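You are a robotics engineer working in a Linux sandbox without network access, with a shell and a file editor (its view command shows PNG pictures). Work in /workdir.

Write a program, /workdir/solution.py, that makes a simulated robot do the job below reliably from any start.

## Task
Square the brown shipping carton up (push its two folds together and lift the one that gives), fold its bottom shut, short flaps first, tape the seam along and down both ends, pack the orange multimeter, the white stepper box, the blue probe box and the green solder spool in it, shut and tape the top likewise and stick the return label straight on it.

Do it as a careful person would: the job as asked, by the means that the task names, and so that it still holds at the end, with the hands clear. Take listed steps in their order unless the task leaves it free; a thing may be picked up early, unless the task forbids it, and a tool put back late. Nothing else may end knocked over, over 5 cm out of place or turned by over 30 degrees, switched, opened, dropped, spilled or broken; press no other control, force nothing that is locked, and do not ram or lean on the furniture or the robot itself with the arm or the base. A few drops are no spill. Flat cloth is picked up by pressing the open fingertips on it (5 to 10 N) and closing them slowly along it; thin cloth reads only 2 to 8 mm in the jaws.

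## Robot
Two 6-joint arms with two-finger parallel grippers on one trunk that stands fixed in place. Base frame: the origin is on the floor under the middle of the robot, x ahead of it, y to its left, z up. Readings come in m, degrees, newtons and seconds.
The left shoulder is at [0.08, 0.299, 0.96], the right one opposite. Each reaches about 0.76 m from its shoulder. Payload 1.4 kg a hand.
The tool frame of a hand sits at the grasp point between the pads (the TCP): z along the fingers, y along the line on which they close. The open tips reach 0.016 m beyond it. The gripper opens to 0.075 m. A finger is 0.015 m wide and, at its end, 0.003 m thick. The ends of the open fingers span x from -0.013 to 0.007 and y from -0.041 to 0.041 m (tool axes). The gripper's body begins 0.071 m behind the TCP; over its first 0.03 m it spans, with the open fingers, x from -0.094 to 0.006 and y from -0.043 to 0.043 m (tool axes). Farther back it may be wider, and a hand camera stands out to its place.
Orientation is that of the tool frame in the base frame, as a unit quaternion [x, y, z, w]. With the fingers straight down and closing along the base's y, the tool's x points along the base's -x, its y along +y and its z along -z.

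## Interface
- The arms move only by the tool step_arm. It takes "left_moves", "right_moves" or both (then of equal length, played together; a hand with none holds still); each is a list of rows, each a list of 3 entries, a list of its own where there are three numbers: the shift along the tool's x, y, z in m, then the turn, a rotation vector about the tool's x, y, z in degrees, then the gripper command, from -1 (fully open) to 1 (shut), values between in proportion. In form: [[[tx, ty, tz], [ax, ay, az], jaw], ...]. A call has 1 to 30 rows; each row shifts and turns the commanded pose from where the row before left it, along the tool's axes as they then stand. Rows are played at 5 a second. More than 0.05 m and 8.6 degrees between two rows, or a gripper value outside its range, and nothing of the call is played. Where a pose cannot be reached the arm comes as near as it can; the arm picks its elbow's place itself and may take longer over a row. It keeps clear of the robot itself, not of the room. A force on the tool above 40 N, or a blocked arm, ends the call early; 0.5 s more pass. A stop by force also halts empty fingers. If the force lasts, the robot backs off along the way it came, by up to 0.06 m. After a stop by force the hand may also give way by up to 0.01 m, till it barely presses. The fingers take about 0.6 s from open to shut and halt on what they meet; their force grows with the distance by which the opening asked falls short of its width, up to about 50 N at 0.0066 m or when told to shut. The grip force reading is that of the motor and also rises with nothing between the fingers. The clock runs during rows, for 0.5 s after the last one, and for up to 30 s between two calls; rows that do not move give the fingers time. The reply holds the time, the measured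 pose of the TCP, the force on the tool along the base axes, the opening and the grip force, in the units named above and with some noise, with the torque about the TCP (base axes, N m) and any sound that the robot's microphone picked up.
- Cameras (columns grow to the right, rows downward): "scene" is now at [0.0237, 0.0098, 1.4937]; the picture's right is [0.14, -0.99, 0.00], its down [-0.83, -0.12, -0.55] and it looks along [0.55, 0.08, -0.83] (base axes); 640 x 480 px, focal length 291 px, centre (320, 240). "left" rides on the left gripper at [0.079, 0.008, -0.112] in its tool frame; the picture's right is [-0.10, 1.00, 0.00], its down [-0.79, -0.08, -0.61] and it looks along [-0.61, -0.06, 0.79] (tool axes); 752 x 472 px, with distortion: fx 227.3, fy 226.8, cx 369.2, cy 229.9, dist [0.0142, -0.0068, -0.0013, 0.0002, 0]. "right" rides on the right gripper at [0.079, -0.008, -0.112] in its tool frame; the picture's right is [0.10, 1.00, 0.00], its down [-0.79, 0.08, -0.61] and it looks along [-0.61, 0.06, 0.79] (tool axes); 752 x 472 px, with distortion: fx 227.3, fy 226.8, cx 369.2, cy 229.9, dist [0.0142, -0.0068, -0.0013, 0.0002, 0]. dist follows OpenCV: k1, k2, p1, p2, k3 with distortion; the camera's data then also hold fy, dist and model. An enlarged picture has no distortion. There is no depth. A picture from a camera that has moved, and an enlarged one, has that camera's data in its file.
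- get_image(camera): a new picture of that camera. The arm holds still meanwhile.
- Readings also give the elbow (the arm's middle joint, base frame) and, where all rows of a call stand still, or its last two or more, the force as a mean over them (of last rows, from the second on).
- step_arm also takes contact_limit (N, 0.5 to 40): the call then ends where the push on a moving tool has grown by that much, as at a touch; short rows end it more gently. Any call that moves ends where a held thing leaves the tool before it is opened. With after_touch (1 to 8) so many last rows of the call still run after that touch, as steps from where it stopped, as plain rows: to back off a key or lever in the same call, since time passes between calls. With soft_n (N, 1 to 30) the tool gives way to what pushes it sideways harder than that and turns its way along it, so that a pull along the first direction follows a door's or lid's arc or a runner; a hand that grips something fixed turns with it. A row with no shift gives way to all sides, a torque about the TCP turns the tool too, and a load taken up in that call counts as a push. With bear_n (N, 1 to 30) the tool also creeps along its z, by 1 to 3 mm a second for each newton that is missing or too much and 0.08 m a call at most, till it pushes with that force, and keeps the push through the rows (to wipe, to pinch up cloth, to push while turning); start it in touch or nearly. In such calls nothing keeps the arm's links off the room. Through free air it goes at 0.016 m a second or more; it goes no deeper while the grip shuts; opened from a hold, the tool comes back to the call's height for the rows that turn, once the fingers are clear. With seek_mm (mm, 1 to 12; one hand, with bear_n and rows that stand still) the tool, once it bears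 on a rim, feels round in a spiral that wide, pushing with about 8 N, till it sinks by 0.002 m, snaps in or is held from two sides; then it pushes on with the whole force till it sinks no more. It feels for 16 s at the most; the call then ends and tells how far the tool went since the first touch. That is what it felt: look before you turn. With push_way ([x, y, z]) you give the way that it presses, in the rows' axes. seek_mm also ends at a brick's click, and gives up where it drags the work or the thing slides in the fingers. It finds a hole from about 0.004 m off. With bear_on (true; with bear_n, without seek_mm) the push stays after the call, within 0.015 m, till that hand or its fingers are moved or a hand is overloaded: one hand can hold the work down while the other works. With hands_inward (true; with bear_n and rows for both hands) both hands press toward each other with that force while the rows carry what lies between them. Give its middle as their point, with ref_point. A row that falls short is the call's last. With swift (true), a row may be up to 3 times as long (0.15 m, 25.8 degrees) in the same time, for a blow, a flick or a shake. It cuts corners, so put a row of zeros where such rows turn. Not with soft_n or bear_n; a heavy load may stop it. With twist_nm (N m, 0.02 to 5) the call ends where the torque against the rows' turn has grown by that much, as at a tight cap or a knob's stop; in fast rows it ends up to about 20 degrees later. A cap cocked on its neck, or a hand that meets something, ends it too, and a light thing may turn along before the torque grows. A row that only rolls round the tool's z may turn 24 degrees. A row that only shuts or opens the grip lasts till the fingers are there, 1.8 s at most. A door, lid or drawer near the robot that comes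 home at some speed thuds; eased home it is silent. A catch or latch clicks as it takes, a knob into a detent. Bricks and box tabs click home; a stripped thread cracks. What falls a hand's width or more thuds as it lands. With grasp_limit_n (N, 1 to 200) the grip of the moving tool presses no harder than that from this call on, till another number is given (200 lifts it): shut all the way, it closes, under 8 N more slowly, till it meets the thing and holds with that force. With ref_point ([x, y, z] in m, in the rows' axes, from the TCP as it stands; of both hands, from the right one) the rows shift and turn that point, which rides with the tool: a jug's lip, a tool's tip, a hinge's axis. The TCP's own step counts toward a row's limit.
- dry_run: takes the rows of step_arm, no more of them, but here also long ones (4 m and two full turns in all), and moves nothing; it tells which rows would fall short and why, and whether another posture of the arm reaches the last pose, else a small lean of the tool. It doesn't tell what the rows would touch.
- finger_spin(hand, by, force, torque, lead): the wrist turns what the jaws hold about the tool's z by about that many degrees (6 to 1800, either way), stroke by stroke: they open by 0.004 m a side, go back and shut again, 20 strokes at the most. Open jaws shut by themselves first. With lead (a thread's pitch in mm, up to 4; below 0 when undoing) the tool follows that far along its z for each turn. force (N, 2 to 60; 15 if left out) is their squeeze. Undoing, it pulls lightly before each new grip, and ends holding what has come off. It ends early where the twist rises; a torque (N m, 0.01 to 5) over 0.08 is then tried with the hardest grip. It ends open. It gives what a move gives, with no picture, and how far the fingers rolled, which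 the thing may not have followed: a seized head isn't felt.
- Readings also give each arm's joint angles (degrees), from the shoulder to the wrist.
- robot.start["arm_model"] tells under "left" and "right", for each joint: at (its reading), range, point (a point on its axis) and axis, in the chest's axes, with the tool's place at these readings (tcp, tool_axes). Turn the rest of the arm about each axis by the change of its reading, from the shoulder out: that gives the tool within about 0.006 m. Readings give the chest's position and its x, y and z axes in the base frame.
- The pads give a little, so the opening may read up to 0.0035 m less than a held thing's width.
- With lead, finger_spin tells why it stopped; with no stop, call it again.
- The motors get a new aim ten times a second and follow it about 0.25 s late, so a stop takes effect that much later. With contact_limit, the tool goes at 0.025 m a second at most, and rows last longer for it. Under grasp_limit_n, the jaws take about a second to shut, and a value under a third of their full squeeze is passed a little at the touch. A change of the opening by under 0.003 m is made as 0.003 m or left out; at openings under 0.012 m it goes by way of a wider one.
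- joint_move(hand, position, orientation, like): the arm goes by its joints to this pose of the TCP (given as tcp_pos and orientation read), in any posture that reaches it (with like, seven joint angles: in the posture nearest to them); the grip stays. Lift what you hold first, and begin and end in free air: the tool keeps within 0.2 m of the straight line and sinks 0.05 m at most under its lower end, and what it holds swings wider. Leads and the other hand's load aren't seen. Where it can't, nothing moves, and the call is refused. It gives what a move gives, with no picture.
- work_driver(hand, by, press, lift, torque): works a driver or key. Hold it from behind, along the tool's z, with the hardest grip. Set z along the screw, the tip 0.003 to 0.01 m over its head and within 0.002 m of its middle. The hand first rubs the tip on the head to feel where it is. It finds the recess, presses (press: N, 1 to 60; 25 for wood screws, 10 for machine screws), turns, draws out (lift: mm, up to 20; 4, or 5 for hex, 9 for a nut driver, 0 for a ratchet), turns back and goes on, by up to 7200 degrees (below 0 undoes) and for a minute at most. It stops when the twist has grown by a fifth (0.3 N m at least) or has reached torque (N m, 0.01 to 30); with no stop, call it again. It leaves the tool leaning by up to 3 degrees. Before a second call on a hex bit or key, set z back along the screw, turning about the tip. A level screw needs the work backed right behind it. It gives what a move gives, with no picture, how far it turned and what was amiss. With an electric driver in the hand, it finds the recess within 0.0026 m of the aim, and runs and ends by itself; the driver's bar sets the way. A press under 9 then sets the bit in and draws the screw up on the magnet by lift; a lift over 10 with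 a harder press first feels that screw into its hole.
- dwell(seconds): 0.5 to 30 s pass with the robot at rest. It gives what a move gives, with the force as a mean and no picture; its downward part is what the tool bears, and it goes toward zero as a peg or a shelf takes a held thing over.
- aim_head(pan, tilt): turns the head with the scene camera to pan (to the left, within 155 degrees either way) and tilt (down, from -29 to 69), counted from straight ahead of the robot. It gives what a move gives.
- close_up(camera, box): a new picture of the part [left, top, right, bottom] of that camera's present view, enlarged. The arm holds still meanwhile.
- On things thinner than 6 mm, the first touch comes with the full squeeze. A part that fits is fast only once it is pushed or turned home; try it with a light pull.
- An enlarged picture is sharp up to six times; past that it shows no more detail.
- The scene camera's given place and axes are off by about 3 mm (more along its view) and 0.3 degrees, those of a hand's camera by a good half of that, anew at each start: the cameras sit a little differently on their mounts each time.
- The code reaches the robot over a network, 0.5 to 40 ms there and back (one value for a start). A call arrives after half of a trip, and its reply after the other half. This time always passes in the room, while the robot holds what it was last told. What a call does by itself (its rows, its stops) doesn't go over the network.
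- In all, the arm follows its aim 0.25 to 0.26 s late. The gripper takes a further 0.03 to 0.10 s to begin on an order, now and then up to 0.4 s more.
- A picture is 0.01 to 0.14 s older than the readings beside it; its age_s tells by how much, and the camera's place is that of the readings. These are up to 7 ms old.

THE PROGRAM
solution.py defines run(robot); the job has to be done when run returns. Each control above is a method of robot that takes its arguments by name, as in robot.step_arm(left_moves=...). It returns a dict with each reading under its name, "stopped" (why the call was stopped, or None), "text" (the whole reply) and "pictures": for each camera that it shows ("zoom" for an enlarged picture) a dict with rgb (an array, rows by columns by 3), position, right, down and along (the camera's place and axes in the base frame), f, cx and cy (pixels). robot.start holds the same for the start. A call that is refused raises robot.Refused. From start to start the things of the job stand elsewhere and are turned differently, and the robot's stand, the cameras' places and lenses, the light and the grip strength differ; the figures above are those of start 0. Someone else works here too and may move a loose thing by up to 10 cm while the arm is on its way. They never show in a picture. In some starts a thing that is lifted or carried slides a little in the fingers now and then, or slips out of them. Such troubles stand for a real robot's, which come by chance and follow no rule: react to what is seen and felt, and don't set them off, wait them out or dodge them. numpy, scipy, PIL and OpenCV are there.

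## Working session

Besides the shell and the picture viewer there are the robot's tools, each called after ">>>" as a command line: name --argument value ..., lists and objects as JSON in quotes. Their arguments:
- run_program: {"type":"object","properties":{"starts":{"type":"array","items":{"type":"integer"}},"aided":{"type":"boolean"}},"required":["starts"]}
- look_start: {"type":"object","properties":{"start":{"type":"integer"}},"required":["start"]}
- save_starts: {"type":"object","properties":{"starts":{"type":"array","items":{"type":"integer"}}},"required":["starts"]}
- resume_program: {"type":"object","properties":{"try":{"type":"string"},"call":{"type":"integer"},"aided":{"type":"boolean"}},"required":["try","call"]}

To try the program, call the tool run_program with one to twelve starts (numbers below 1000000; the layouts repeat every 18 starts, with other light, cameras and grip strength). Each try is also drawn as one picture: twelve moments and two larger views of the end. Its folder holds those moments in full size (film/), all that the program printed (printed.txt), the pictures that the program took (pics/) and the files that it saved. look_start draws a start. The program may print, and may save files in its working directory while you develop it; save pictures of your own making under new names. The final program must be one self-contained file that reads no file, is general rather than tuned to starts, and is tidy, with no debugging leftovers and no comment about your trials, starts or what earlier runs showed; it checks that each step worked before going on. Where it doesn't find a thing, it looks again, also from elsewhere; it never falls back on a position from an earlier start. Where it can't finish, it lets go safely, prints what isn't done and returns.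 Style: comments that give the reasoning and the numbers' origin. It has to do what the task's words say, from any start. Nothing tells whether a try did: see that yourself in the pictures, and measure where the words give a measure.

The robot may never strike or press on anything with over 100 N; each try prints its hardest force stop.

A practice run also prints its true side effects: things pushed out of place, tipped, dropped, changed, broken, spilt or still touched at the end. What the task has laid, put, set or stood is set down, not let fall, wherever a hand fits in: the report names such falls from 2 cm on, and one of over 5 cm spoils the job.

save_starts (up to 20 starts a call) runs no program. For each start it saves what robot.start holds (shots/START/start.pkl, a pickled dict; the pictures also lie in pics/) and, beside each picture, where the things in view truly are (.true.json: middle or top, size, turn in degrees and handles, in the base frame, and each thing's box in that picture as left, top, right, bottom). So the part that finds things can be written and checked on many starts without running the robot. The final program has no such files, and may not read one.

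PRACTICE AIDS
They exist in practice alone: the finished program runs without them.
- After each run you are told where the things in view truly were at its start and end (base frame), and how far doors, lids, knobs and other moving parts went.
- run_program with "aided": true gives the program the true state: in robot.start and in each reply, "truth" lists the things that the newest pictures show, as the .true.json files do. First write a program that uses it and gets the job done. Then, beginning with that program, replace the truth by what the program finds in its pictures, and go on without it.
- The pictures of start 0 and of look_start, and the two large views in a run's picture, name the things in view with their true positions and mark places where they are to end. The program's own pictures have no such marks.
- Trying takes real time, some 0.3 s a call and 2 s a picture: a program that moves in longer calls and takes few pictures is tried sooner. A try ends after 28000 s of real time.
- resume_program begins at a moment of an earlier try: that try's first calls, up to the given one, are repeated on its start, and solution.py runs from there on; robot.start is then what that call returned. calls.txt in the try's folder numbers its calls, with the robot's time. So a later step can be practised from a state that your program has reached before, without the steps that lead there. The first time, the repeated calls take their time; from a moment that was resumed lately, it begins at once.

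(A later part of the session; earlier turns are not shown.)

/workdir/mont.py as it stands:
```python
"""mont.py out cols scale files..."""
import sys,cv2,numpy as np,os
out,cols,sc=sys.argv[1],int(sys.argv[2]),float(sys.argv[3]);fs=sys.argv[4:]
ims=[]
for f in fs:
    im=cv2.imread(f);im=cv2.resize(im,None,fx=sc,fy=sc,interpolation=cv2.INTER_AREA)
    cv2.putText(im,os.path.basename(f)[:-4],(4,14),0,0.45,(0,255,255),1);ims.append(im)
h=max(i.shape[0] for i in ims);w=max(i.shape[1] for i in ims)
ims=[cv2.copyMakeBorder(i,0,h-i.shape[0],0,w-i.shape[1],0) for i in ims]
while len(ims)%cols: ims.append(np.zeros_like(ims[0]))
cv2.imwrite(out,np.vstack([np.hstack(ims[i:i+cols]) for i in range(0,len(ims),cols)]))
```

View /workdir/pics/m.png

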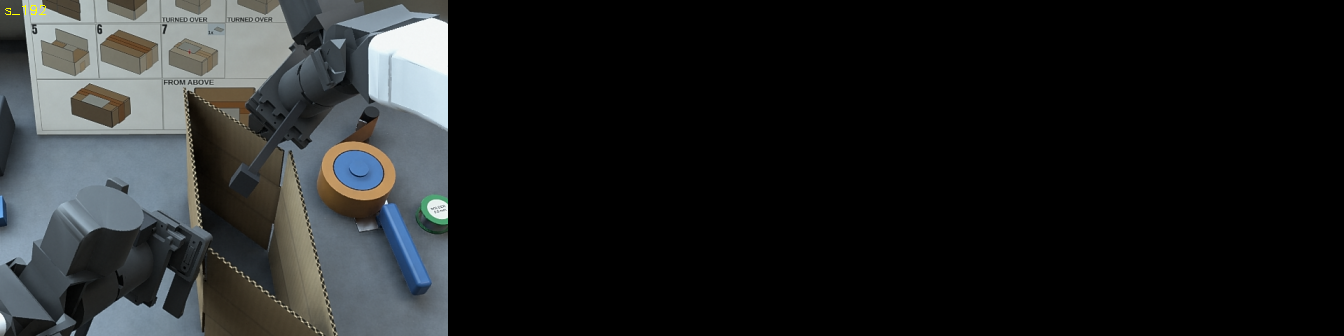

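```bash
cd /workdir && ls && wc -l src/*.py exp/*.py && cat build.py last.sh
```

```text
boxfit.py
build.py
dev.py
exp
fitm.py
fitm2.py
handview.py
kin_test.py
last.sh
lay.py
match.py
mont.py
o0.txt
o1.txt
pfit.py
pics
runs
sfm.py
shots
solution.py
src
start0
stiff.py
t1.py
t2.py
t3.py
t4.py
t5.py
t6.py
t7.py
t8.py
t9.py
truthtab.py
world.py
   54 src/body.py
  109 src/calib.py
   37 src/carton.py
   69 src/devkit.py
   46 src/flaps.py
  112 src/kin.py
  232 src/rig.py
  176 exp/boxlib.py
   41 exp/boxlib2.py
   34 exp/e1.py
   10 exp/e10.py
   19 exp/e11.py
   23 exp/e12.py
   43 exp/e13.py
   26 exp/e14.py
    7 exp/e15.py
   20 exp/e16.py
   11 exp/e17.py
   18 exp/e18.py
   14 exp/e19.py
   30 exp/e2.py
   16 exp/e20.py
   25 exp/e21.py
   26 exp/e22.py
   32 exp/e23.py
   31 exp/e24.py
   23 exp/e25.py
   59 exp/e26.py
   29 exp/e3.py
   33 exp/e4.py
   16 exp/e5.py
   17 exp/e6.py
   12 exp/e7.py
   24 exp/e8.py
   23 exp/e9.py
   26 exp/gunlib.py
    4 exp/sqlib.py
   17 exp/tlib.py
 1544 total
"""Concatenate src parts into solution.py:  python3 build.py part1 part2 ..."""
import sys,re,os
parts=sys.argv[1:]
names=[os.path.basename(f)[:-3] for f in os.listdir('src') if f.endswith('.py')]
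out=[]
for p in parts:
    f=p if p.endswith('.py') else f'src/{p}.py'
    t=open(f).read()
    t=re.sub(r'^from (%s) import .*\n'%'|'.join(names),'',t,flags=re.M)
    out.append(t.strip('\n'))
open('solution.py','w').write('\n\n\n'.join(out)+'\n')
compile(open('solution.py').read(),'solution.py','exec')
#!/bin/bash
# show the log of the last run and make a montage of its snaps
d=$(ls -d /workdir/runs/* | tail -1); echo $d; cat $d/log.txt; tail -5 $d/printed.txt
cd /workdir; rm -f pics/m.png; f=$(ls -tr $d/s_*.png 2>/dev/null | sort); [ -n "$f" ] && python3 mont.py pics/m.png ${1:-3} ${2:-0.7} $f
```

```bash
cd /workdir && cat src/rig.py src/carton.py src/flaps.py
```

```text
from kin import *

HANDS = ("left", "right")
OPEN, SHUT = -1.0, 1.0
MAX_OPENING = 0.075
TABLE = 0.74

# Joint friction leaves each motor this many degrees short of its command; the gears' play loses a little more.
DEAD_BAND = vec(0.5, 1.5, 1.0, 1.35, 0.9, 0.8)
SAG = vec(0, -0.25, -0.2, 0, 0, 0)
STIFFNESS = np.radians(vec(80, 80, 80, 10, 10, 10))  # N m per degree
TIP = vec(0, 0, 0.016)
PLAY = vec(0.2, 0.07, 0.03, 0.05, 0.08, 0.06)


def jaw_for(width):
    return float(np.clip(1 - 2 * width / MAX_OPENING, -1, 1))


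class Failed(Exception):
    """A step that cannot be finished."""


class Camera:
    """A picture with its pinhole model (the lens distortion is taken out)."""

    def __init__(self, picture):
        self.rgb = np.ascontiguousarray(picture["rgb"])
        self.K = np.array([[picture["f"], 0, picture["cx"] - 0.5], [0, picture.get("fy", picture["f"]), picture["cy"] - 0.5], [0, 0, 1.0]])
        if picture.get("dist") is not None and np.any(picture["dist"]):
            self.rgb = cv2.undistort(self.rgb, self.K, np.asarray(picture["dist"], float))
        R = np.column_stack([picture["right"], picture["down"], picture["along"]])
        self.T = pose(picture["position"], Rotation.from_matrix(R).as_matrix())

    def project(self, points):
        c = apply(inv(self.T), points) @ self.K.T
        return c[..., :2] / np.maximum(c[..., 2:], 1e-6)

    def own_rays(self, pixels):
        pixels = np.asarray(pixels, float)
        rays = np.concatenate([pixels, np.ones(pixels.shape[:-1] + (1,))], -1) @ np.linalg.inv(self.K).T
        return rays / np.linalg.norm(rays, axis=-1, keepdims=True)

    def rays(self, pixels):
        return self.own_rays(pixels) @ self.T[:3, :3].T

    def on_plane(self, pixels, point, normal=UP):
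        rays = self.rays(pixels)
        return self.T[:3, 3] + rays * (((np.asarray(point) - self.T[:3, 3]) @ normal) / (rays @ normal))[..., None]

    def at_height(self, pixels, z):
        return self.on_plane(pixels, (0, 0, z))


def small_pose(x):
    """A pose from a shift (m) and a rotation vector (degrees)."""
    return pose(x[:3], Rotation.from_rotvec(np.radians(x[3:6])).as_matrix())


class Arm:
    """One arm: its errors (found by calibrate) and what it was last told."""

    def __init__(self, hand, aim):
        self.hand = hand
        self.zero, self.base, self.mount = np.zeros(6), np.zeros(3), np.eye(4)
        self.aim, self.goal, self.jaw = aim, aim, OPEN
        self.heading, self.trim = np.zeros(6), np.zeros(6)
        self.push, self.push_at, self.weight, self.weight_at, self.bend = np.zeros(3), TIP, 0.0, TIP, np.zeros(6)

    def true_pose(self, q, heading):
        return pose(self.base) @ links(self.hand, q + self.zero - PLAY * heading)[-1]

    def joints_for(self, T):
        return solve_joints(self.hand, pose(-self.base) @ T)[0] - self.zero

    def margin(self, T):
        """Degrees that the tightest joint has to spare at this true pose."""
        q, spare = solve_joints(self.hand, pose(-self.base) @ T)
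        q = q - self.zero
        return min(spare + 6, np.min(q - JOINT_LOW), np.min(JOINT_HIGH - q))

    def command_for(self, T, push):
        """The pose to command so that the tool comes to rest at T: each joint is led by its dead band."""
        q = self.joints_for(T)
        change = q - self.joints_for(self.goal)
        self.heading = np.clip(self.heading + change / 0.15, -1, 1)
        self.trim = self.trim * np.exp(-np.abs(change).max() / 30)
        self.goal, self.push = T, push
        torque = joint_torques(self.hand, q, self.push_at, self.push) + joint_torques(self.hand, q, self.weight_at, self.weight * UP)
        self.bend = torque / STIFFNESS
        q = q + (DEAD_BAND + PLAY) * self.heading + SAG + self.bend + self.trim
        return links(self.hand, np.clip(q, JOINT_LOW + 0.5, JOINT_HIGH - 0.5))[-1]


class Rig:
    """The robot, moved and read in true base-frame poses."""

    def __init__(self, robot):
        self.robot, self.reply = robot, robot.start
        self.arm = {h: Arm(h, self.read(h)) for h in HANDS}
        self.head_mount = np.eye(4)

    def read(self, hand):
        return pose(self.reply[hand + "_tcp_pos"], Rotation.from_quat(self.reply[hand + "_orientation"]).as_matrix())

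    def joints(self, hand):
        return np.array(self.reply[hand + "_joint angles"])[[0, 1, 3, 4, 5, 6]]

    def lag(self, hand):
        return solve_joints(hand, self.arm[hand].aim)[0] - self.joints(hand)

    def at(self, hand):
        """Where the tool truly is."""
        q = solve_joints(hand, self.read(hand))[0]
        return self.arm[hand].true_pose((q + self.joints(hand)) / 2, np.tanh(2 * self.lag(hand) / DEAD_BAND))

    def goal(self, hand):
        return self.arm[hand].goal

    def force(self, hand):
        return np.array(self.reply.get(hand + "_mean force", self.reply[hand + "_wrist_force"]))

    def width(self, hand):
        return self.reply[hand + "_width"]

    def move(self, paths, jaws=None, speed=0.03, turn=6.0, push=None, **options):
        """Move each hand straight through its poses (equally many), speed metres and turn degrees a row at most."""
        paths = {h: [p] if np.ndim(p) == 2 else list(p) for h, p in paths.items()}
        for h, jaw in (jaws or {}).items():
            self.arm[h].jaw = jaw
        fine, shares = self.subdivide({h: [self.goal(h)] + paths[h] for h in paths}, speed, turn)
        aims = {}
        for h in paths:
            arm, count = self.arm[h], len(paths[h])
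            wanted = np.asarray((push or {}).get(h, arm.push), float)
            pushes = np.linspace(arm.push, wanted, count + 1) if wanted.ndim == 1 else np.vstack([arm.push, wanted])
            pushes = np.column_stack([np.interp(shares, range(count + 1), part) for part in pushes.T])
            aims[h] = [arm.aim] + [arm.command_for(T, force) for T, force in zip(fine[h], pushes)]
        rows = self.subdivide(aims, 0.049, 8.4)[0]
        for first in range(0, len(next(iter(rows.values()))), 30):
            moves = {}
            for h in rows:
                arm = self.arm[h]
                moves[h + "_moves"] = []
                for T in rows[h][first:first + 30]:
                    step, arm.aim = inv(arm.aim) @ T, T
                    moves[h + "_moves"].append([step[:3, 3].tolist(), rotvec(step[:3, :3]).tolist(), arm.jaw])
            self.reply = self.robot.step_arm(**moves, **options)
            if self.reply["stopped"]:
                for h in rows:
                    self.restart(h)
                return False
        return True

    @staticmethod
    def subdivide(paths, speed, turn):
        fine, shares = {h: [] for h in paths}, []
        for k in range(1, len(next(iter(paths.values())))):
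            gaps = [inv(path[k - 1]) @ path[k] for path in paths.values()]
            count = max(max(np.linalg.norm(g[:3, 3]) / speed, np.linalg.norm(rotvec(g[:3, :3])) / turn) for g in gaps)
            count = max(1, int(np.ceil(count - 1e-6)))
            for h, path in paths.items():
                fine[h] += [blend(path[k - 1], path[k], (i + 1) / count) for i in range(count)]
            shares += [k - 1 + (i + 1) / count for i in range(count)]
        return fine, shares

    def restart(self, hand):
        """After a stop the robot goes on from where the tool stands."""
        arm = self.arm[hand]
        arm.aim = self.read(hand)
        arm.goal, arm.heading, arm.trim, arm.push = self.at(hand), np.zeros(6), np.zeros(6), np.zeros(3)

    def reach(self, paths, jaws=None, within=0.0015, **options):
        """Move as above, ease to a halt, and trim the commands until the tools stand at their goals."""
        paths = {h: [self.goal(h)] + ([p] if np.ndim(p) == 2 else list(p)) for h, p in paths.items()}
        length = max(max(np.linalg.norm(p[-1][:3, 3] - p[-2][:3, 3]) for p in paths.values()), 1e-6)
        ease = [1 - left / length for left in (0.025, 0.01, 0.003) if left < 0.8 * length] + [1, 1]
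        if not self.move({h: p[1:-1] + [blend(p[-2], p[-1], s) for s in ease] for h, p in paths.items()}, jaws, **options):
            return False
        return self.settle(*paths, within=within)

    def settle(self, *hands, within=0.0015, tries=3):
        for _ in range(tries):
            off = [h for h in hands if np.linalg.norm(self.at(h)[:3, 3] - self.goal(h)[:3, 3]) > within]
            if not off:
                break
            for h in off:
                arm = self.arm[h]
                miss = arm.joints_for(arm.goal) - arm.joints_for(self.at(h))
                # A joint that has to go on gets its miss added; one that has to turn back first crosses its dead band.
                lag, far = self.lag(h) - SAG - arm.bend, np.abs(miss) > 0.1
                onward = lag * np.sign(miss) > 0.6 * DEAD_BAND
                change = np.where(far, np.where(onward, miss, miss + 0.9 * DEAD_BAND * np.sign(miss) - lag), 0)
                heading = np.where(far, np.sign(miss), arm.heading)
                arm.trim = np.clip(arm.trim + change - (DEAD_BAND + PLAY) * (heading - arm.heading), -3, 3)
                arm.heading = heading
            if not self.move({h: [self.goal(h)] * 3 for h in off}):
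                return False
        return True

    def swing(self, hand, T):
        """A long way through free air, by the joints."""
        arm = self.arm[hand]
        arm.trim = np.zeros(6)
        aim = arm.command_for(T, np.zeros(3))
        self.reply = self.robot.joint_move(hand=hand, position=aim[:3, 3].tolist(), orientation=Rotation.from_matrix(aim[:3, :3]).as_quat().tolist(),
                                           like=np.insert(arm.joints_for(T), 2, 0.0).tolist())
        arm.aim = aim
        if self.reply["stopped"]:
            self.restart(hand)

    def grip(self, hand, jaw, **options):
        self.move({hand: [self.goal(hand)] * 3}, {hand: jaw}, **options)
        return self.width(hand)

    def look(self, name, box=None):
        """A picture, or an enlarged part of it, with the camera's true pose."""
        if box is None:
            cam = Camera(self.robot.get_image(camera=name)["pictures"][name])
        else:
            cam = Camera(self.robot.close_up(camera=name, box=[int(round(v)) for v in box])["pictures"]["zoom"])
        if name == "scene":
            cam.T = cam.T @ self.head_mount
        else:
            cam.T = self.at(name) @ inv(self.read(name)) @ cam.T @ self.arm[name].mount
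        return cam


def tool(tip, along, camera_side=(-1, 0, -1), lead=0.016):
    """The tool pose that puts the fingertips (lead beyond the TCP) at tip, pointing along."""
    R = axes(along, camera_side)
    return pose(np.asarray(tip, float) - lead * R[:, 2], R)
from body import *

# The carton, measured to the middle of its card: half length, half width, wall height, flap length, card thickness.
# The short flaps hinge one card lower than the long ones.
HALF_L, HALF_W, WALL, FLAP, CARD = 0.1115, 0.0768, 0.091, 0.076, 0.0035
# A standing carton's frame lies in the middle of its upper rim, y along the seam. Each flap is named by where it
# stands: its hinge's middle, and the direction from there out of the carton.
FLAPS = {"far": (vec(HALF_W, 0, 0), vec(1, 0, 0)), "near": (vec(-HALF_W, 0, 0), vec(-1, 0, 0)),
         "left": (vec(0, HALF_L, -0.004), vec(0, 1, 0)), "right": (vec(0, -HALF_L, -0.004), vec(0, -1, 0))}


def flap_frame(name, angle):
    """At the hinge, with z along the flap and x out of its outer face; 0 degrees is upright, 90 shut."""
    hinge, out = FLAPS[name]
    return pose(hinge, axes(UP, out) @ rot((0, 1, 0), -angle))


def on_flap(name, angle, r, off=0.0, along=0.0):
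    """The point r from the hinge and off the flap's middle plane; along counts in the carton's x or y."""
    return apply(flap_frame(name, angle), (off, 0, r)) + along * np.abs(np.cross(UP, FLAPS[name][1]))


def carton_blocks(W, angles, skip=()):
    """Walls, and the flaps at these angles, as obstacles."""
    blocks = []
    for name, (hinge, out) in FLAPS.items():
        length = 2 * (HALF_L if out[0] else HALF_W) - CARD
        blocks.append(Block(name + " wall", W @ flap_frame(name, 0) @ pose((0, 0, -WALL / 2)), (CARD, length + CARD, WALL)))
        if name in angles:
            blocks.append(Block(name + " flap", W @ flap_frame(name, angles[name]) @ pose((0, 0, FLAP / 2)), (CARD, length, FLAP)))
    return [block for block in blocks if block.name not in skip]


def leaning(tip, toward_y, toward_x=0.0, roll=0.0, own=TIP):
    """A hand above tip in the carton's frame, jaws along x and camera towards +y, then leant and rolled."""
    R = rot((0, 1, 0), toward_x) @ rot((1, 0, 0), -toward_y) @ axes(-UP, (0, 1, 0)) @ rot(UP, roll)
    return pose(np.asarray(tip, float) - R @ own, R)
from carton import *


def other(hand):
    return "left" if hand == "right" else "right"


def shifted(T, shift):
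    return pose(shift) @ T


def pinch(rig, hand, T, back, opening=0.04, bear=0.0):
    """Come in along back with open jaws and shut them on the card at T; True if they hold it."""
    rig.arm[hand].push_at = TIP
    rig.swing(hand, shifted(T, back + 0.02 * UP))
    rig.move({hand: shifted(T, back)}, {hand: jaw_for(opening)})
    if bear:
        rig.reach({hand: shifted(T, 0.6 * back)})
        rig.move({hand: [T, T]}, speed=0.008, push={hand: -bear * UP})
    else:
        rig.reach({hand: T}, speed=0.02)
    rig.grip(hand, SHUT)
    return rig.grip(hand, SHUT) > 0.0015


def let_go(rig, hand, back, opening=0.03):
    rig.move({hand: [rig.goal(hand)] * 2}, push={hand: np.zeros(3)})
    rig.grip(hand, jaw_for(opening))
    rig.move({hand: shifted(rig.goal(hand), back)}, speed=0.02)


def crease_force(name, angle):
    """What a fingertip 0.06 m from the hinge has to push with; a crease is stiffest just before it breaks."""
    if name in ("far", "near"):
        return np.interp(angle, (0, 15, 30, 60, 90), (0, 7, 8, 5, 4))
    return 4.2 * min(1, angle / 12)


def push_flap(rig, W, hand, name, finger, angles, forces=None):
    """Take a flap through these angles with a fingertip, while the other hand pushes back as hard."""
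    holder = other(hand)
    forces = [crease_force(name, a) for a in angles] if forces is None else forces
    pushes = np.array([-force * (W @ flap_frame(name, a))[:3, 0] for a, force in zip(angles, forces)])
    bearing = rig.arm[holder].push * UP
    return rig.move({hand: [W @ finger(a) for a in angles], holder: [rig.goal(holder)] * len(angles)}, speed=0.008,
                    push={hand: pushes, holder: bearing - pushes * (1, 1, 0)})
```

```bash
cd /workdir && cat src/kin.py src/body.py src/devkit.py exp/tlib.py exp/e26.py
```

```text
import numpy as np
import cv2
from scipy.optimize import least_squares
from scipy.spatial.transform import Rotation

UP = np.array([0.0, 0.0, 1.0])
SIDE = {"left": 1.0, "right": -1.0}


def vec(*values):
    return np.array(values, float)


def unit(v):
    return np.asarray(v, float) / np.linalg.norm(v)


def rot(axis, degrees):
    return Rotation.from_rotvec(unit(axis) * np.radians(degrees)).as_matrix()


def rotvec(R):
    return np.degrees(Rotation.from_matrix(R).as_rotvec())


def wrap(angle, period=360.0):
    return (angle + period / 2) % period - period / 2


def pose(p=(0, 0, 0), R=None):
    T = np.eye(4)
    T[:3, 3] = p
    if R is not None:
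        T[:3, :3] = R
    return T


def inv(T):
    return pose(-T[:3, :3].T @ T[:3, 3], T[:3, :3].T)


def apply(T, points):
    return np.asarray(points, float) @ T[:3, :3].T + T[:3, 3]


def axes(z, x):
    """Tool axes with the fingers along z and the camera's side (+x) as near to x as may be."""
    z = unit(z)
    x = unit(np.asarray(x, float) - z * (z @ np.asarray(x, float)))
    return np.column_stack([x, np.cross(z, x), z])


def blend(A, B, s):
    turn = Rotation.from_matrix(A[:3, :3].T @ B[:3, :3]).as_rotvec()
    return pose(A[:3, 3] + s * (B[:3, 3] - A[:3, 3]), A[:3, :3] @ Rotation.from_rotvec(turn * s).as_matrix())


# Link lengths and joint ranges, read from robot.start["arm_model"] (the same for both arms).
UPPER_ARM, FOREARM, FOREARM_RISE, WRIST_LINK, HAND, HAND_OFFSET = 0.264, 0.245, 0.060, 0.074, 0.1663, 0.044
SHOULDER_Z, YAW_AXIS_X, YAW_AXIS_Y, SHOULDER_AHEAD = 0.96, 0.06, 0.30, 0.02
JOINT_LOW = vec(-148, -88, 2, -88, 2, -118)
JOINT_HIGH = vec(173, 118, 175, 88, 178, 118)


def links(hand, q):
    """Frames of the six joints (each after its turn) and of the tool, for joint angles q."""
    s = SIDE[hand]
    steps = [((YAW_AXIS_X, s * YAW_AXIS_Y, SHOULDER_Z), (0, 0, -s), q[0]),
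             ((SHOULDER_AHEAD, 0, 0), (0, 1, 0), q[1]),
             ((0, 0, UPPER_ARM), (0, 1, 0), q[2] - 90),
             ((FOREARM, 0, FOREARM_RISE), (0, 1, 0), q[3]),
             ((WRIST_LINK, 0, 0), (0, 0, s), q[4] - 90),
             ((0, 0, 0), (-s, 0, 0), q[5])]
    T, frames = np.eye(4), []
    for offset, axis, angle in steps:
        T = T @ pose(offset, rot(axis, angle))
        frames.append(T)
    frames.append(T @ pose((HAND, 0, -HAND_OFFSET), axes((1, 0, 0), (0, 0, -1))))
    return frames


def solve_joints(hand, T):
    """Joint angles (elbow up) for a tool pose, and their least distance from a limit in degrees."""
    s = SIDE[hand]
    R = T[:3, :3]
    wrist = apply(T, (-HAND_OFFSET, 0, -HAND)) - vec(YAW_AXIS_X, s * YAW_AXIS_Y, SHOULDER_Z)
    yaw = np.degrees(np.arctan2(wrist[1], wrist[0]))
    back = rot(UP, -yaw)
    z = back @ R[:, 2]
    pitch = np.degrees(np.arctan2(-z[2], z[0]))
    pitch += 360 * (pitch < -120)
    swing = np.degrees(np.arcsin(np.clip(z[1], -1, 1)))
    x = (rot((0, 1, 0), pitch) @ rot(UP, swing)).T @ back @ R[:, 0]
    roll = np.degrees(np.arctan2(x[1], -x[2]))
    ahead = np.hypot(*wrist[:2]) - SHOULDER_AHEAD - WRIST_LINK * np.cos(np.radians(pitch))
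    above = wrist[2] + WRIST_LINK * np.sin(np.radians(pitch))
    fore, reach = np.hypot(FOREARM, FOREARM_RISE), np.hypot(ahead, above)
    cos_elbow = (reach ** 2 - UPPER_ARM ** 2 - fore ** 2) / (2 * UPPER_ARM * fore)
    bend = np.arccos(np.clip(cos_elbow, -1, 1))
    q2 = np.degrees(np.arctan2(ahead, above) - np.arctan2(fore * np.sin(bend), UPPER_ARM + fore * np.cos(bend)))
    q3 = np.degrees(bend + np.arctan2(FOREARM_RISE, FOREARM))
    q = vec(-s * yaw, q2, q3, pitch - q2 - q3 + 90, 90 + s * swing, -s * roll)
    stretch = np.degrees(bend) - 15 if cos_elbow < 1 else -15 - 1000 * (reach - UPPER_ARM - fore)
    return q, min(np.min(q - JOINT_LOW), np.min(JOINT_HIGH - q), stretch)


def joint_torques(hand, q, point, force):
    """The torque at each joint (N m) that makes the tool exert a force at a point given in the tool frame."""
    frames, s = links(hand, q), SIDE[hand]
    at = apply(frames[-1], point)
    own_axes = ((0, 0, -s), (0, 1, 0), (0, 1, 0), (0, 1, 0), (0, 0, s), (-s, 0, 0))
    return np.array([(T[:3, :3] @ axis) @ np.cross(at - T[:3, 3], force) for T, axis in zip(frames, own_axes)])
from rig import *

# One finger's outline in the tool frame, measured in side views of the hand: x, z and the thickness there.
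FINGER = np.array([(0.005, 0.016, 0.003), (-0.008, 0.016, 0.003), (-0.03, -0.008, 0.008), (-0.06, -0.04, 0.018), (-0.095, -0.056, 0.022),
                   (-0.095, -0.071, 0.022), (0.005, -0.071, 0.022), (0.005, -0.053, 0.022), (0.005, -0.005, 0.007), (0.005, 0.016, 0.003)])


def beads(points, radius, gap):
    """Balls (x, y, z, radius) strung along a line of points."""
    points = np.asarray(points, float)
    centres = np.vstack([np.linspace(a, b, 2 + int(np.linalg.norm(b - a) / gap)) for a, b in zip(points, points[1:])])
    return np.column_stack([centres, np.full(len(centres), radius)])


def hand_balls(hand, width):
    """The gripper as balls in the tool frame: fingers, plate, motor and camera."""
    parts = []
    for side in (1, -1):
        for out in (0, 1):
            parts.append(beads([(x, side * (width / 2 + out * thick), z) for x, z, thick in FINGER], 0.0, 0.012))
    parts.append(beads([(-0.087, -0.036, -0.079), (-0.002, -0.036, -0.079), (-0.002, 0.036, -0.079), (-0.087, 0.036, -0.079), (-0.087, -0.036, -0.079)], 0.008, 0.012))
    parts.append(beads([(-0.044, 0, -0.1), (-0.044, 0, -0.175)], 0.033, 0.02))
    parts.append(beads([(-0.07, 0, -0.098), (-0.082, 0, -0.098)], 0.018, 0.02))
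    parts.append(beads([(-0.01, 0, -0.124), (0.07, 0.008 * SIDE[hand], -0.124)], 0.005, 0.012))
    parts.append([(0.081, 0.008 * SIDE[hand], -0.121, 0.016)])
    return np.vstack(parts)


def arm_balls(hand, T, width):
    """The whole arm as balls in the base frame, with the tool at T."""
    frames = links(hand, solve_joints(hand, T)[0])
    own = hand_balls(hand, width)
    own[:, :3] = apply(T, own[:, :3])
    wrist_motor = apply(frames[3], [(WRIST_LINK, 0, 0.04), (WRIST_LINK, 0, 0.07)])
    elbow, wrist = frames[2][:3, 3], frames[3][:3, 3]
    return np.vstack([own, beads(wrist_motor, 0.036, 0.03), beads([apply(frames[2], (0.04, 0, FOREARM_RISE)), wrist], 0.04, 0.03),
                      beads([frames[1][:3, 3], elbow], 0.045, 0.04)])


class Block:
    """An obstacle: a box, or with rounding an upright cylinder."""

    def __init__(self, name, T, size, rounding=0.0):
        self.name, self.T, self.half, self.rounding = name, T, np.asarray(size, float) / 2, rounding

    def distance(self, balls):
        d = np.abs(apply(inv(self.T), balls[:, :3])) - self.half
        flat = d[:, :2] + self.rounding
        d = np.column_stack([np.linalg.norm(np.maximum(flat, 0), axis=1) + np.minimum(flat.max(1), 0) - self.rounding, d[:, 2]])
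        return np.linalg.norm(np.maximum(d, 0), axis=1) + np.minimum(d.max(1), 0) - balls[:, 3]


def clearance(balls, blocks):
    return min((block.distance(balls).min() for block in blocks), default=1.0)
from rig import *
import pickle, os, json, time
np.set_printoptions(precision=4, suppress=True, linewidth=170)
LOG = []
def log(*a):
    with open('log.txt', 'a') as f:
        print(*[np.round(x, 4) if isinstance(x, (float, np.floating)) else x for x in a], file=f)
class Counted:
    def __init__(self, robot, n=0):
        self._r, self.n, self.start, self.Refused, self.truth = robot, n, robot.start, robot.Refused, {}
        self._note(robot.start)
    def _note(self, r):
        for t in r.get('truth', []) or []: self.truth[t['name']] = dict(t, n=self.n)
    def __getattr__(self, name):
        f = getattr(self._r, name)
        def call(**kw):
            self.n += 1
            r = f(**kw); self._note(r)
            if r.get('stopped'): log('  STOPPED call', self.n, name, r['stopped'])
            t = r.get('text', '')
            for line in t.split('\n'):
                if any(w in line.lower() for w in ('sound', 'short', 'heard', 'left the')) and name != 'dry_run': log('  NOTE call', self.n, line[:300])
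            return r
        return call
def checkpoint(name, rig, state=None):
    robot, rig.robot = rig.robot, None
    pickle.dump(dict(n=robot.n, rig={k: v for k, v in rig.__dict__.items() if k not in ('arm', 'full')}, arms={h: a.__dict__ for h, a in rig.arm.items()}, state=state), open(f'ck_{name}.pkl', 'wb'))
    rig.robot = robot
    log('CHECKPOINT', name, 'call', robot.n, 't', rig.reply['t'])
def restore(robot, run, name):
    d = pickle.load(open(f'/workdir/runs/{run}/ck_{name}.pkl', 'rb'))
    rig = Rig.__new__(Rig); rig.__dict__.update(d['rig']); rig.robot = Counted(robot, d['n']); rig.arm = {}
    for h, a in d['arms'].items():
        rig.arm[h] = Arm(h, a['aim']); rig.arm[h].__dict__.update(a)
    if 'full' in (d['state'] or {}):
        rig.full = Camera.__new__(Camera); rig.full.K, rig.full.T = d['state']['full']
    return rig, d['state']
def snap(rig, name, centre=None, half=110, cam='scene'):
    if centre is None: c = rig.look(cam)
    else:
        u, v = rig.full.project(centre) if cam == 'scene' else centre
        u = np.clip(u, half, 640 - half); v = np.clip(v, half * .75, 480 - half * .75)
        c = rig.look(cam, (u - half, v - half * .75, u + half, v + half * .75))
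    cv2.imwrite(f's_{name}.png', c.rgb[..., ::-1]); json.dump(dict(K=c.K.tolist(), T=c.T.tolist()), open(f's_{name}.json', 'w'))
    return c
def show(rig, label, hands=HANDS):
    log(label, f'[{rig.robot.n}]', *[f"{h[0]}: p{rig.at(h)[:3,3]} miss{((rig.at(h)[:3,3]-rig.goal(h)[:3,3])*1000).round(1)} F{rig.force(h)} w{rig.width(h)}" for h in hands])
def angles(rig):
    T = rig.robot.truth
    o = ''
    for k, t in T.items():
        if t['n'] != rig.robot.n: continue
        if 'now' in t: o += ''.join(w[0] for w in k.split()[3:]).upper() + ('k' if 'back' in k else '') + f"={t['now']:.0f} "
        elif k == 'brown shipping carton' or 'gun' in k: o += f"{k.split()[-1]}{t['centre']} yaw{t['yaw']} tilt{t['tilt']} "
    log('   truth', o)
def rec(rig, hands=HANDS):
    with open('rec.pkl', 'ab') as f:
        for h in hands:
            pickle.dump(dict(h=h, aim=rig.arm[h].aim, q=rig.joints(h), read=rig.read(h), F=rig.force(h), M=np.array(rig.reply[h + '_ft_torque']), mean=h + '_mean force' in rig.reply), f)
def hsnap(rig, name, hand, point, half=60):
    """close-up of a world point with a hand camera"""
    c = rig.look(hand); u, v = c.project(point)
    u = np.clip(u, half, 752 - half); v = np.clip(v, half * .628, 472 - half * .628)
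    c = rig.look(hand, (u - half, v - half * .628, u + half, v + half * .628))
    cv2.imwrite(f's_{name}.png', c.rgb[..., ::-1]); json.dump(dict(K=c.K.tolist(), T=c.T.tolist()), open(f's_{name}.json', 'w'))
    return c
def run(robot):
    try: trial(robot)
    except Failed as e: log('Failed:', e)
def frame(x,y,yaw): return pose((x,y,0.738),rot(UP,yaw))
def tbox(g):
    g.look('scene');T={k[len('brown shipping carton '):] or 'front wall':t for k,t in g.robot.truth.items() if t['n']==g.robot.n and k.startswith('brown')}
    return T
def tlog(g,label=''):
    T=tbox(g);f=T.get('front wall')
    log(label,g.robot.n,f and (f['centre'],f['yaw'],f['tilt']),' '.join(''.join(w[0] if w!='back' else 'k' for w in k.split())+f"={t['now']:.0f}" for k,t in T.items() if 'now' in t and abs(t['now'])>1))
    return T
def true_box(g):
    """standing box's frame from the truth, in calibrated coordinates"""
    T=tbox(g);f=T['front wall'];yaw=wrap(f['yaw']+90,180)
    c=np.array(f['centre'])+rot(UP,f['yaw']+90)@vec(0.0768,0,0)
    return frame(c[0]-0.005,c[1],yaw)
def flaps(g):
    T=tbox(g);return {k:t['now'] for k,t in T.items() if 'now' in t}
def need(ok,what):
    if not ok: log('FAILED',what);raise Failed(what)
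def rim(g,level):
    T=tbox(g);f=T['front wall'];a=[t['now'] if k!='back wall' else 180-t['now'] for k,t in T.items() if k.endswith(' wall') and 'now' in t]
    a=np.radians(a[0] if a else 90);c=np.array(f['centre'])+rot(UP,f['yaw']+90)@vec(np.sin(a),-np.cos(a),0)*HALF_W
    return pose((c[0]-0.005,c[1],0.738+level),rot(UP,wrap(f['yaw']+90-50,180)+50))
def steps(g,W,h,name,finger,seqs,key):
    log(name,'margins',[round(g.arm[h].margin(W@finger(s[-1]))) for s in seqs])
    for s in seqs:
        push_flap(g,W,h,name,finger,s);show(g,s[-1]);T=tlog(g)
        if key in T and s[-1]>40 and T[key]['now']<s[-1]-35: pic(g,W);need(False,key)
def pic(g,W,half=110): snap(g,f'{g.robot.n}',W[:3,3]+0.03*UP,half)
def over(g,W,h,key,x0=0.005):
    s=SIDE[h]
    f=lambda a,off=0.008:leaning(on_flap(h,a,0.06,off if a<90 else 0.005,x0),s*np.interp(a,(90,140,170),(32,22,3)),-300*x0,90-90*s)
    g.swing(h,shifted(W@f(0,0.035),0.05*UP));g.reach({h:W@f(0,0.03)},{h:SHUT});g.move({h:W@f(0,0.015)},speed=0.008)
    steps(g,W,h,h,f,((0,7,15,22,30),(45,60,75,90),(105,120,135),(150,160),(172,)),key);pic(g,W)
    push_flap(g,W,h,h,f,(160,145,120,100,80),(4,4,2,1,0));g.move({h:shifted(g.goal(h),0.10*UP)})
def shut_flaps(g,level,st,end):
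    W=rim(g,level)
    stop=lambda out:W@leaning((0,HALF_L+0.002+out,-0.022),55,0,0,vec(-0.008,0,0.016))
    g.arm['left'].push_at=TIP
    f=lambda a,off=0.008:leaning(on_flap('right',a,0.06,off,0.012),15,np.interp(a,(0,60,90,125),(-35,-30,-20,-18)))
    g.move({'left':[shifted(stop(0.04),0.14*UP),stop(0.03)]},{'left':OPEN});g.reach({'left':stop(0.005)})
    g.swing('right',shifted(W@f(0,0.035),0.05*UP));g.reach({'right':W@f(0,0.025)},{'right':SHUT});tlog(g)
    g.move({'left':stop(0),'right':W@f(0,0.008)},speed=0.005)
    steps(g,W,'right','right',f,((0,7,15,22,30),(45,60),(75,90),(105,125)),f'right {end} flap');pic(g,W)
    push_flap(g,W,'right','right',f,(100,75,55),(2,0,0));g.move({'right':shifted(g.goal('right'),0.08*UP)})
    g.move({'left':[stop(0.03),shifted(stop(0.05),0.1*UP)]});tlog(g)
    W=rim(g,level);ex,ey=W[:3,0],W[:3,1]
    need(pinch(g,'right',W@leaning((-HALF_W,-0.066,-0.008),10),0.10*UP,0.03,4),'near pinch');show(g,'deep');tlog(g);pic(g,W,70)
    W=rim(g,level)
    over(g,W,'left',f'left {end} flap')
    checkpoint('short',g,st)
    long_flaps(g,level,st,end)
def long_flaps(g,level,st,end):
    W=rim(g,level);ex,ey=W[:3,0],W[:3,1]
    own=vec(0,-0.029,0.016)
    f=lambda a,off=0.004:leaning(on_flap('far',a,0.055,off,-0.03),50,np.interp(a,(0,90),(10,25)),0,own)
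    g.arm['left'].push_at=own
    g.move({'left':shifted(W@f(0,0.025),0.05*UP)},{'left':jaw_for(0.055)});g.reach({'left':W@f(0,0.02)})
    steps(g,W,'left','far',f,((0,7,15),(22,30),(45,60),(75,90)),f'back {end} flap')
    g.move({'left':[g.goal('left')]*3},push={'left':-11*UP});show(g,'press');tlog(g);pic(g,W)
    let_go(g,'right',0.11*UP);tlog(g)
    W=rim(g,level)
    f=lambda a,off=0.005:leaning(on_flap('near',a,0.058,off,-0.03),0,-45,-90)
    g.swing('right',shifted(W@f(0,0.03),0.05*UP));g.reach({'right':W@f(0,0.02)},{'right':SHUT})
    steps(g,W,'right','near',f,((0,7,15),(22,30),(45,60),(75,90)),f'front {end} flap');pic(g,W)
    g.move({'right':[g.goal('right')]*2,'left':[g.goal('left')]*2},push={'right':-7*UP,'left':vec(0,0,0)})
    g.move({'left':[shifted(g.goal('left'),0.03*UP+0.015*ex),shifted(g.goal('left'),0.08*UP+0.03*ex)]},speed=0.015);tlog(g)
    W=rim(g,level);g.arm['left'].push_at=TIP
    P=lambda z:W@leaning((0.002,0.06,0.002+z),50)
    g.reach({'left':P(0.07)},{'left':OPEN})
    for z,F,w in ((0.04,1,0.075),(0.02,3,0.065),(0.005,6,0.055),(0.002,10,0.05)):
        g.move({'left':[P(z)]*2},{'left':jaw_for(w)},speed=0.008,push={'left':-F*UP})
    tlog(g);g.move({'right':[g.goal('right')]*2},push={'right':vec(0,0,0)});g.move({'right':shifted(g.goal('right'),0.06*UP-0.04*ex)});tlog(g);pic(g,W)
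    checkpoint('held',g,st)
def trial(robot):
    g,st=restore(robot,'048_start0','placed');tlog(g)
    let_go(g,'left',0.09*UP);tlog(g)
    shut_flaps(g,0.167,st,'bottom')
```

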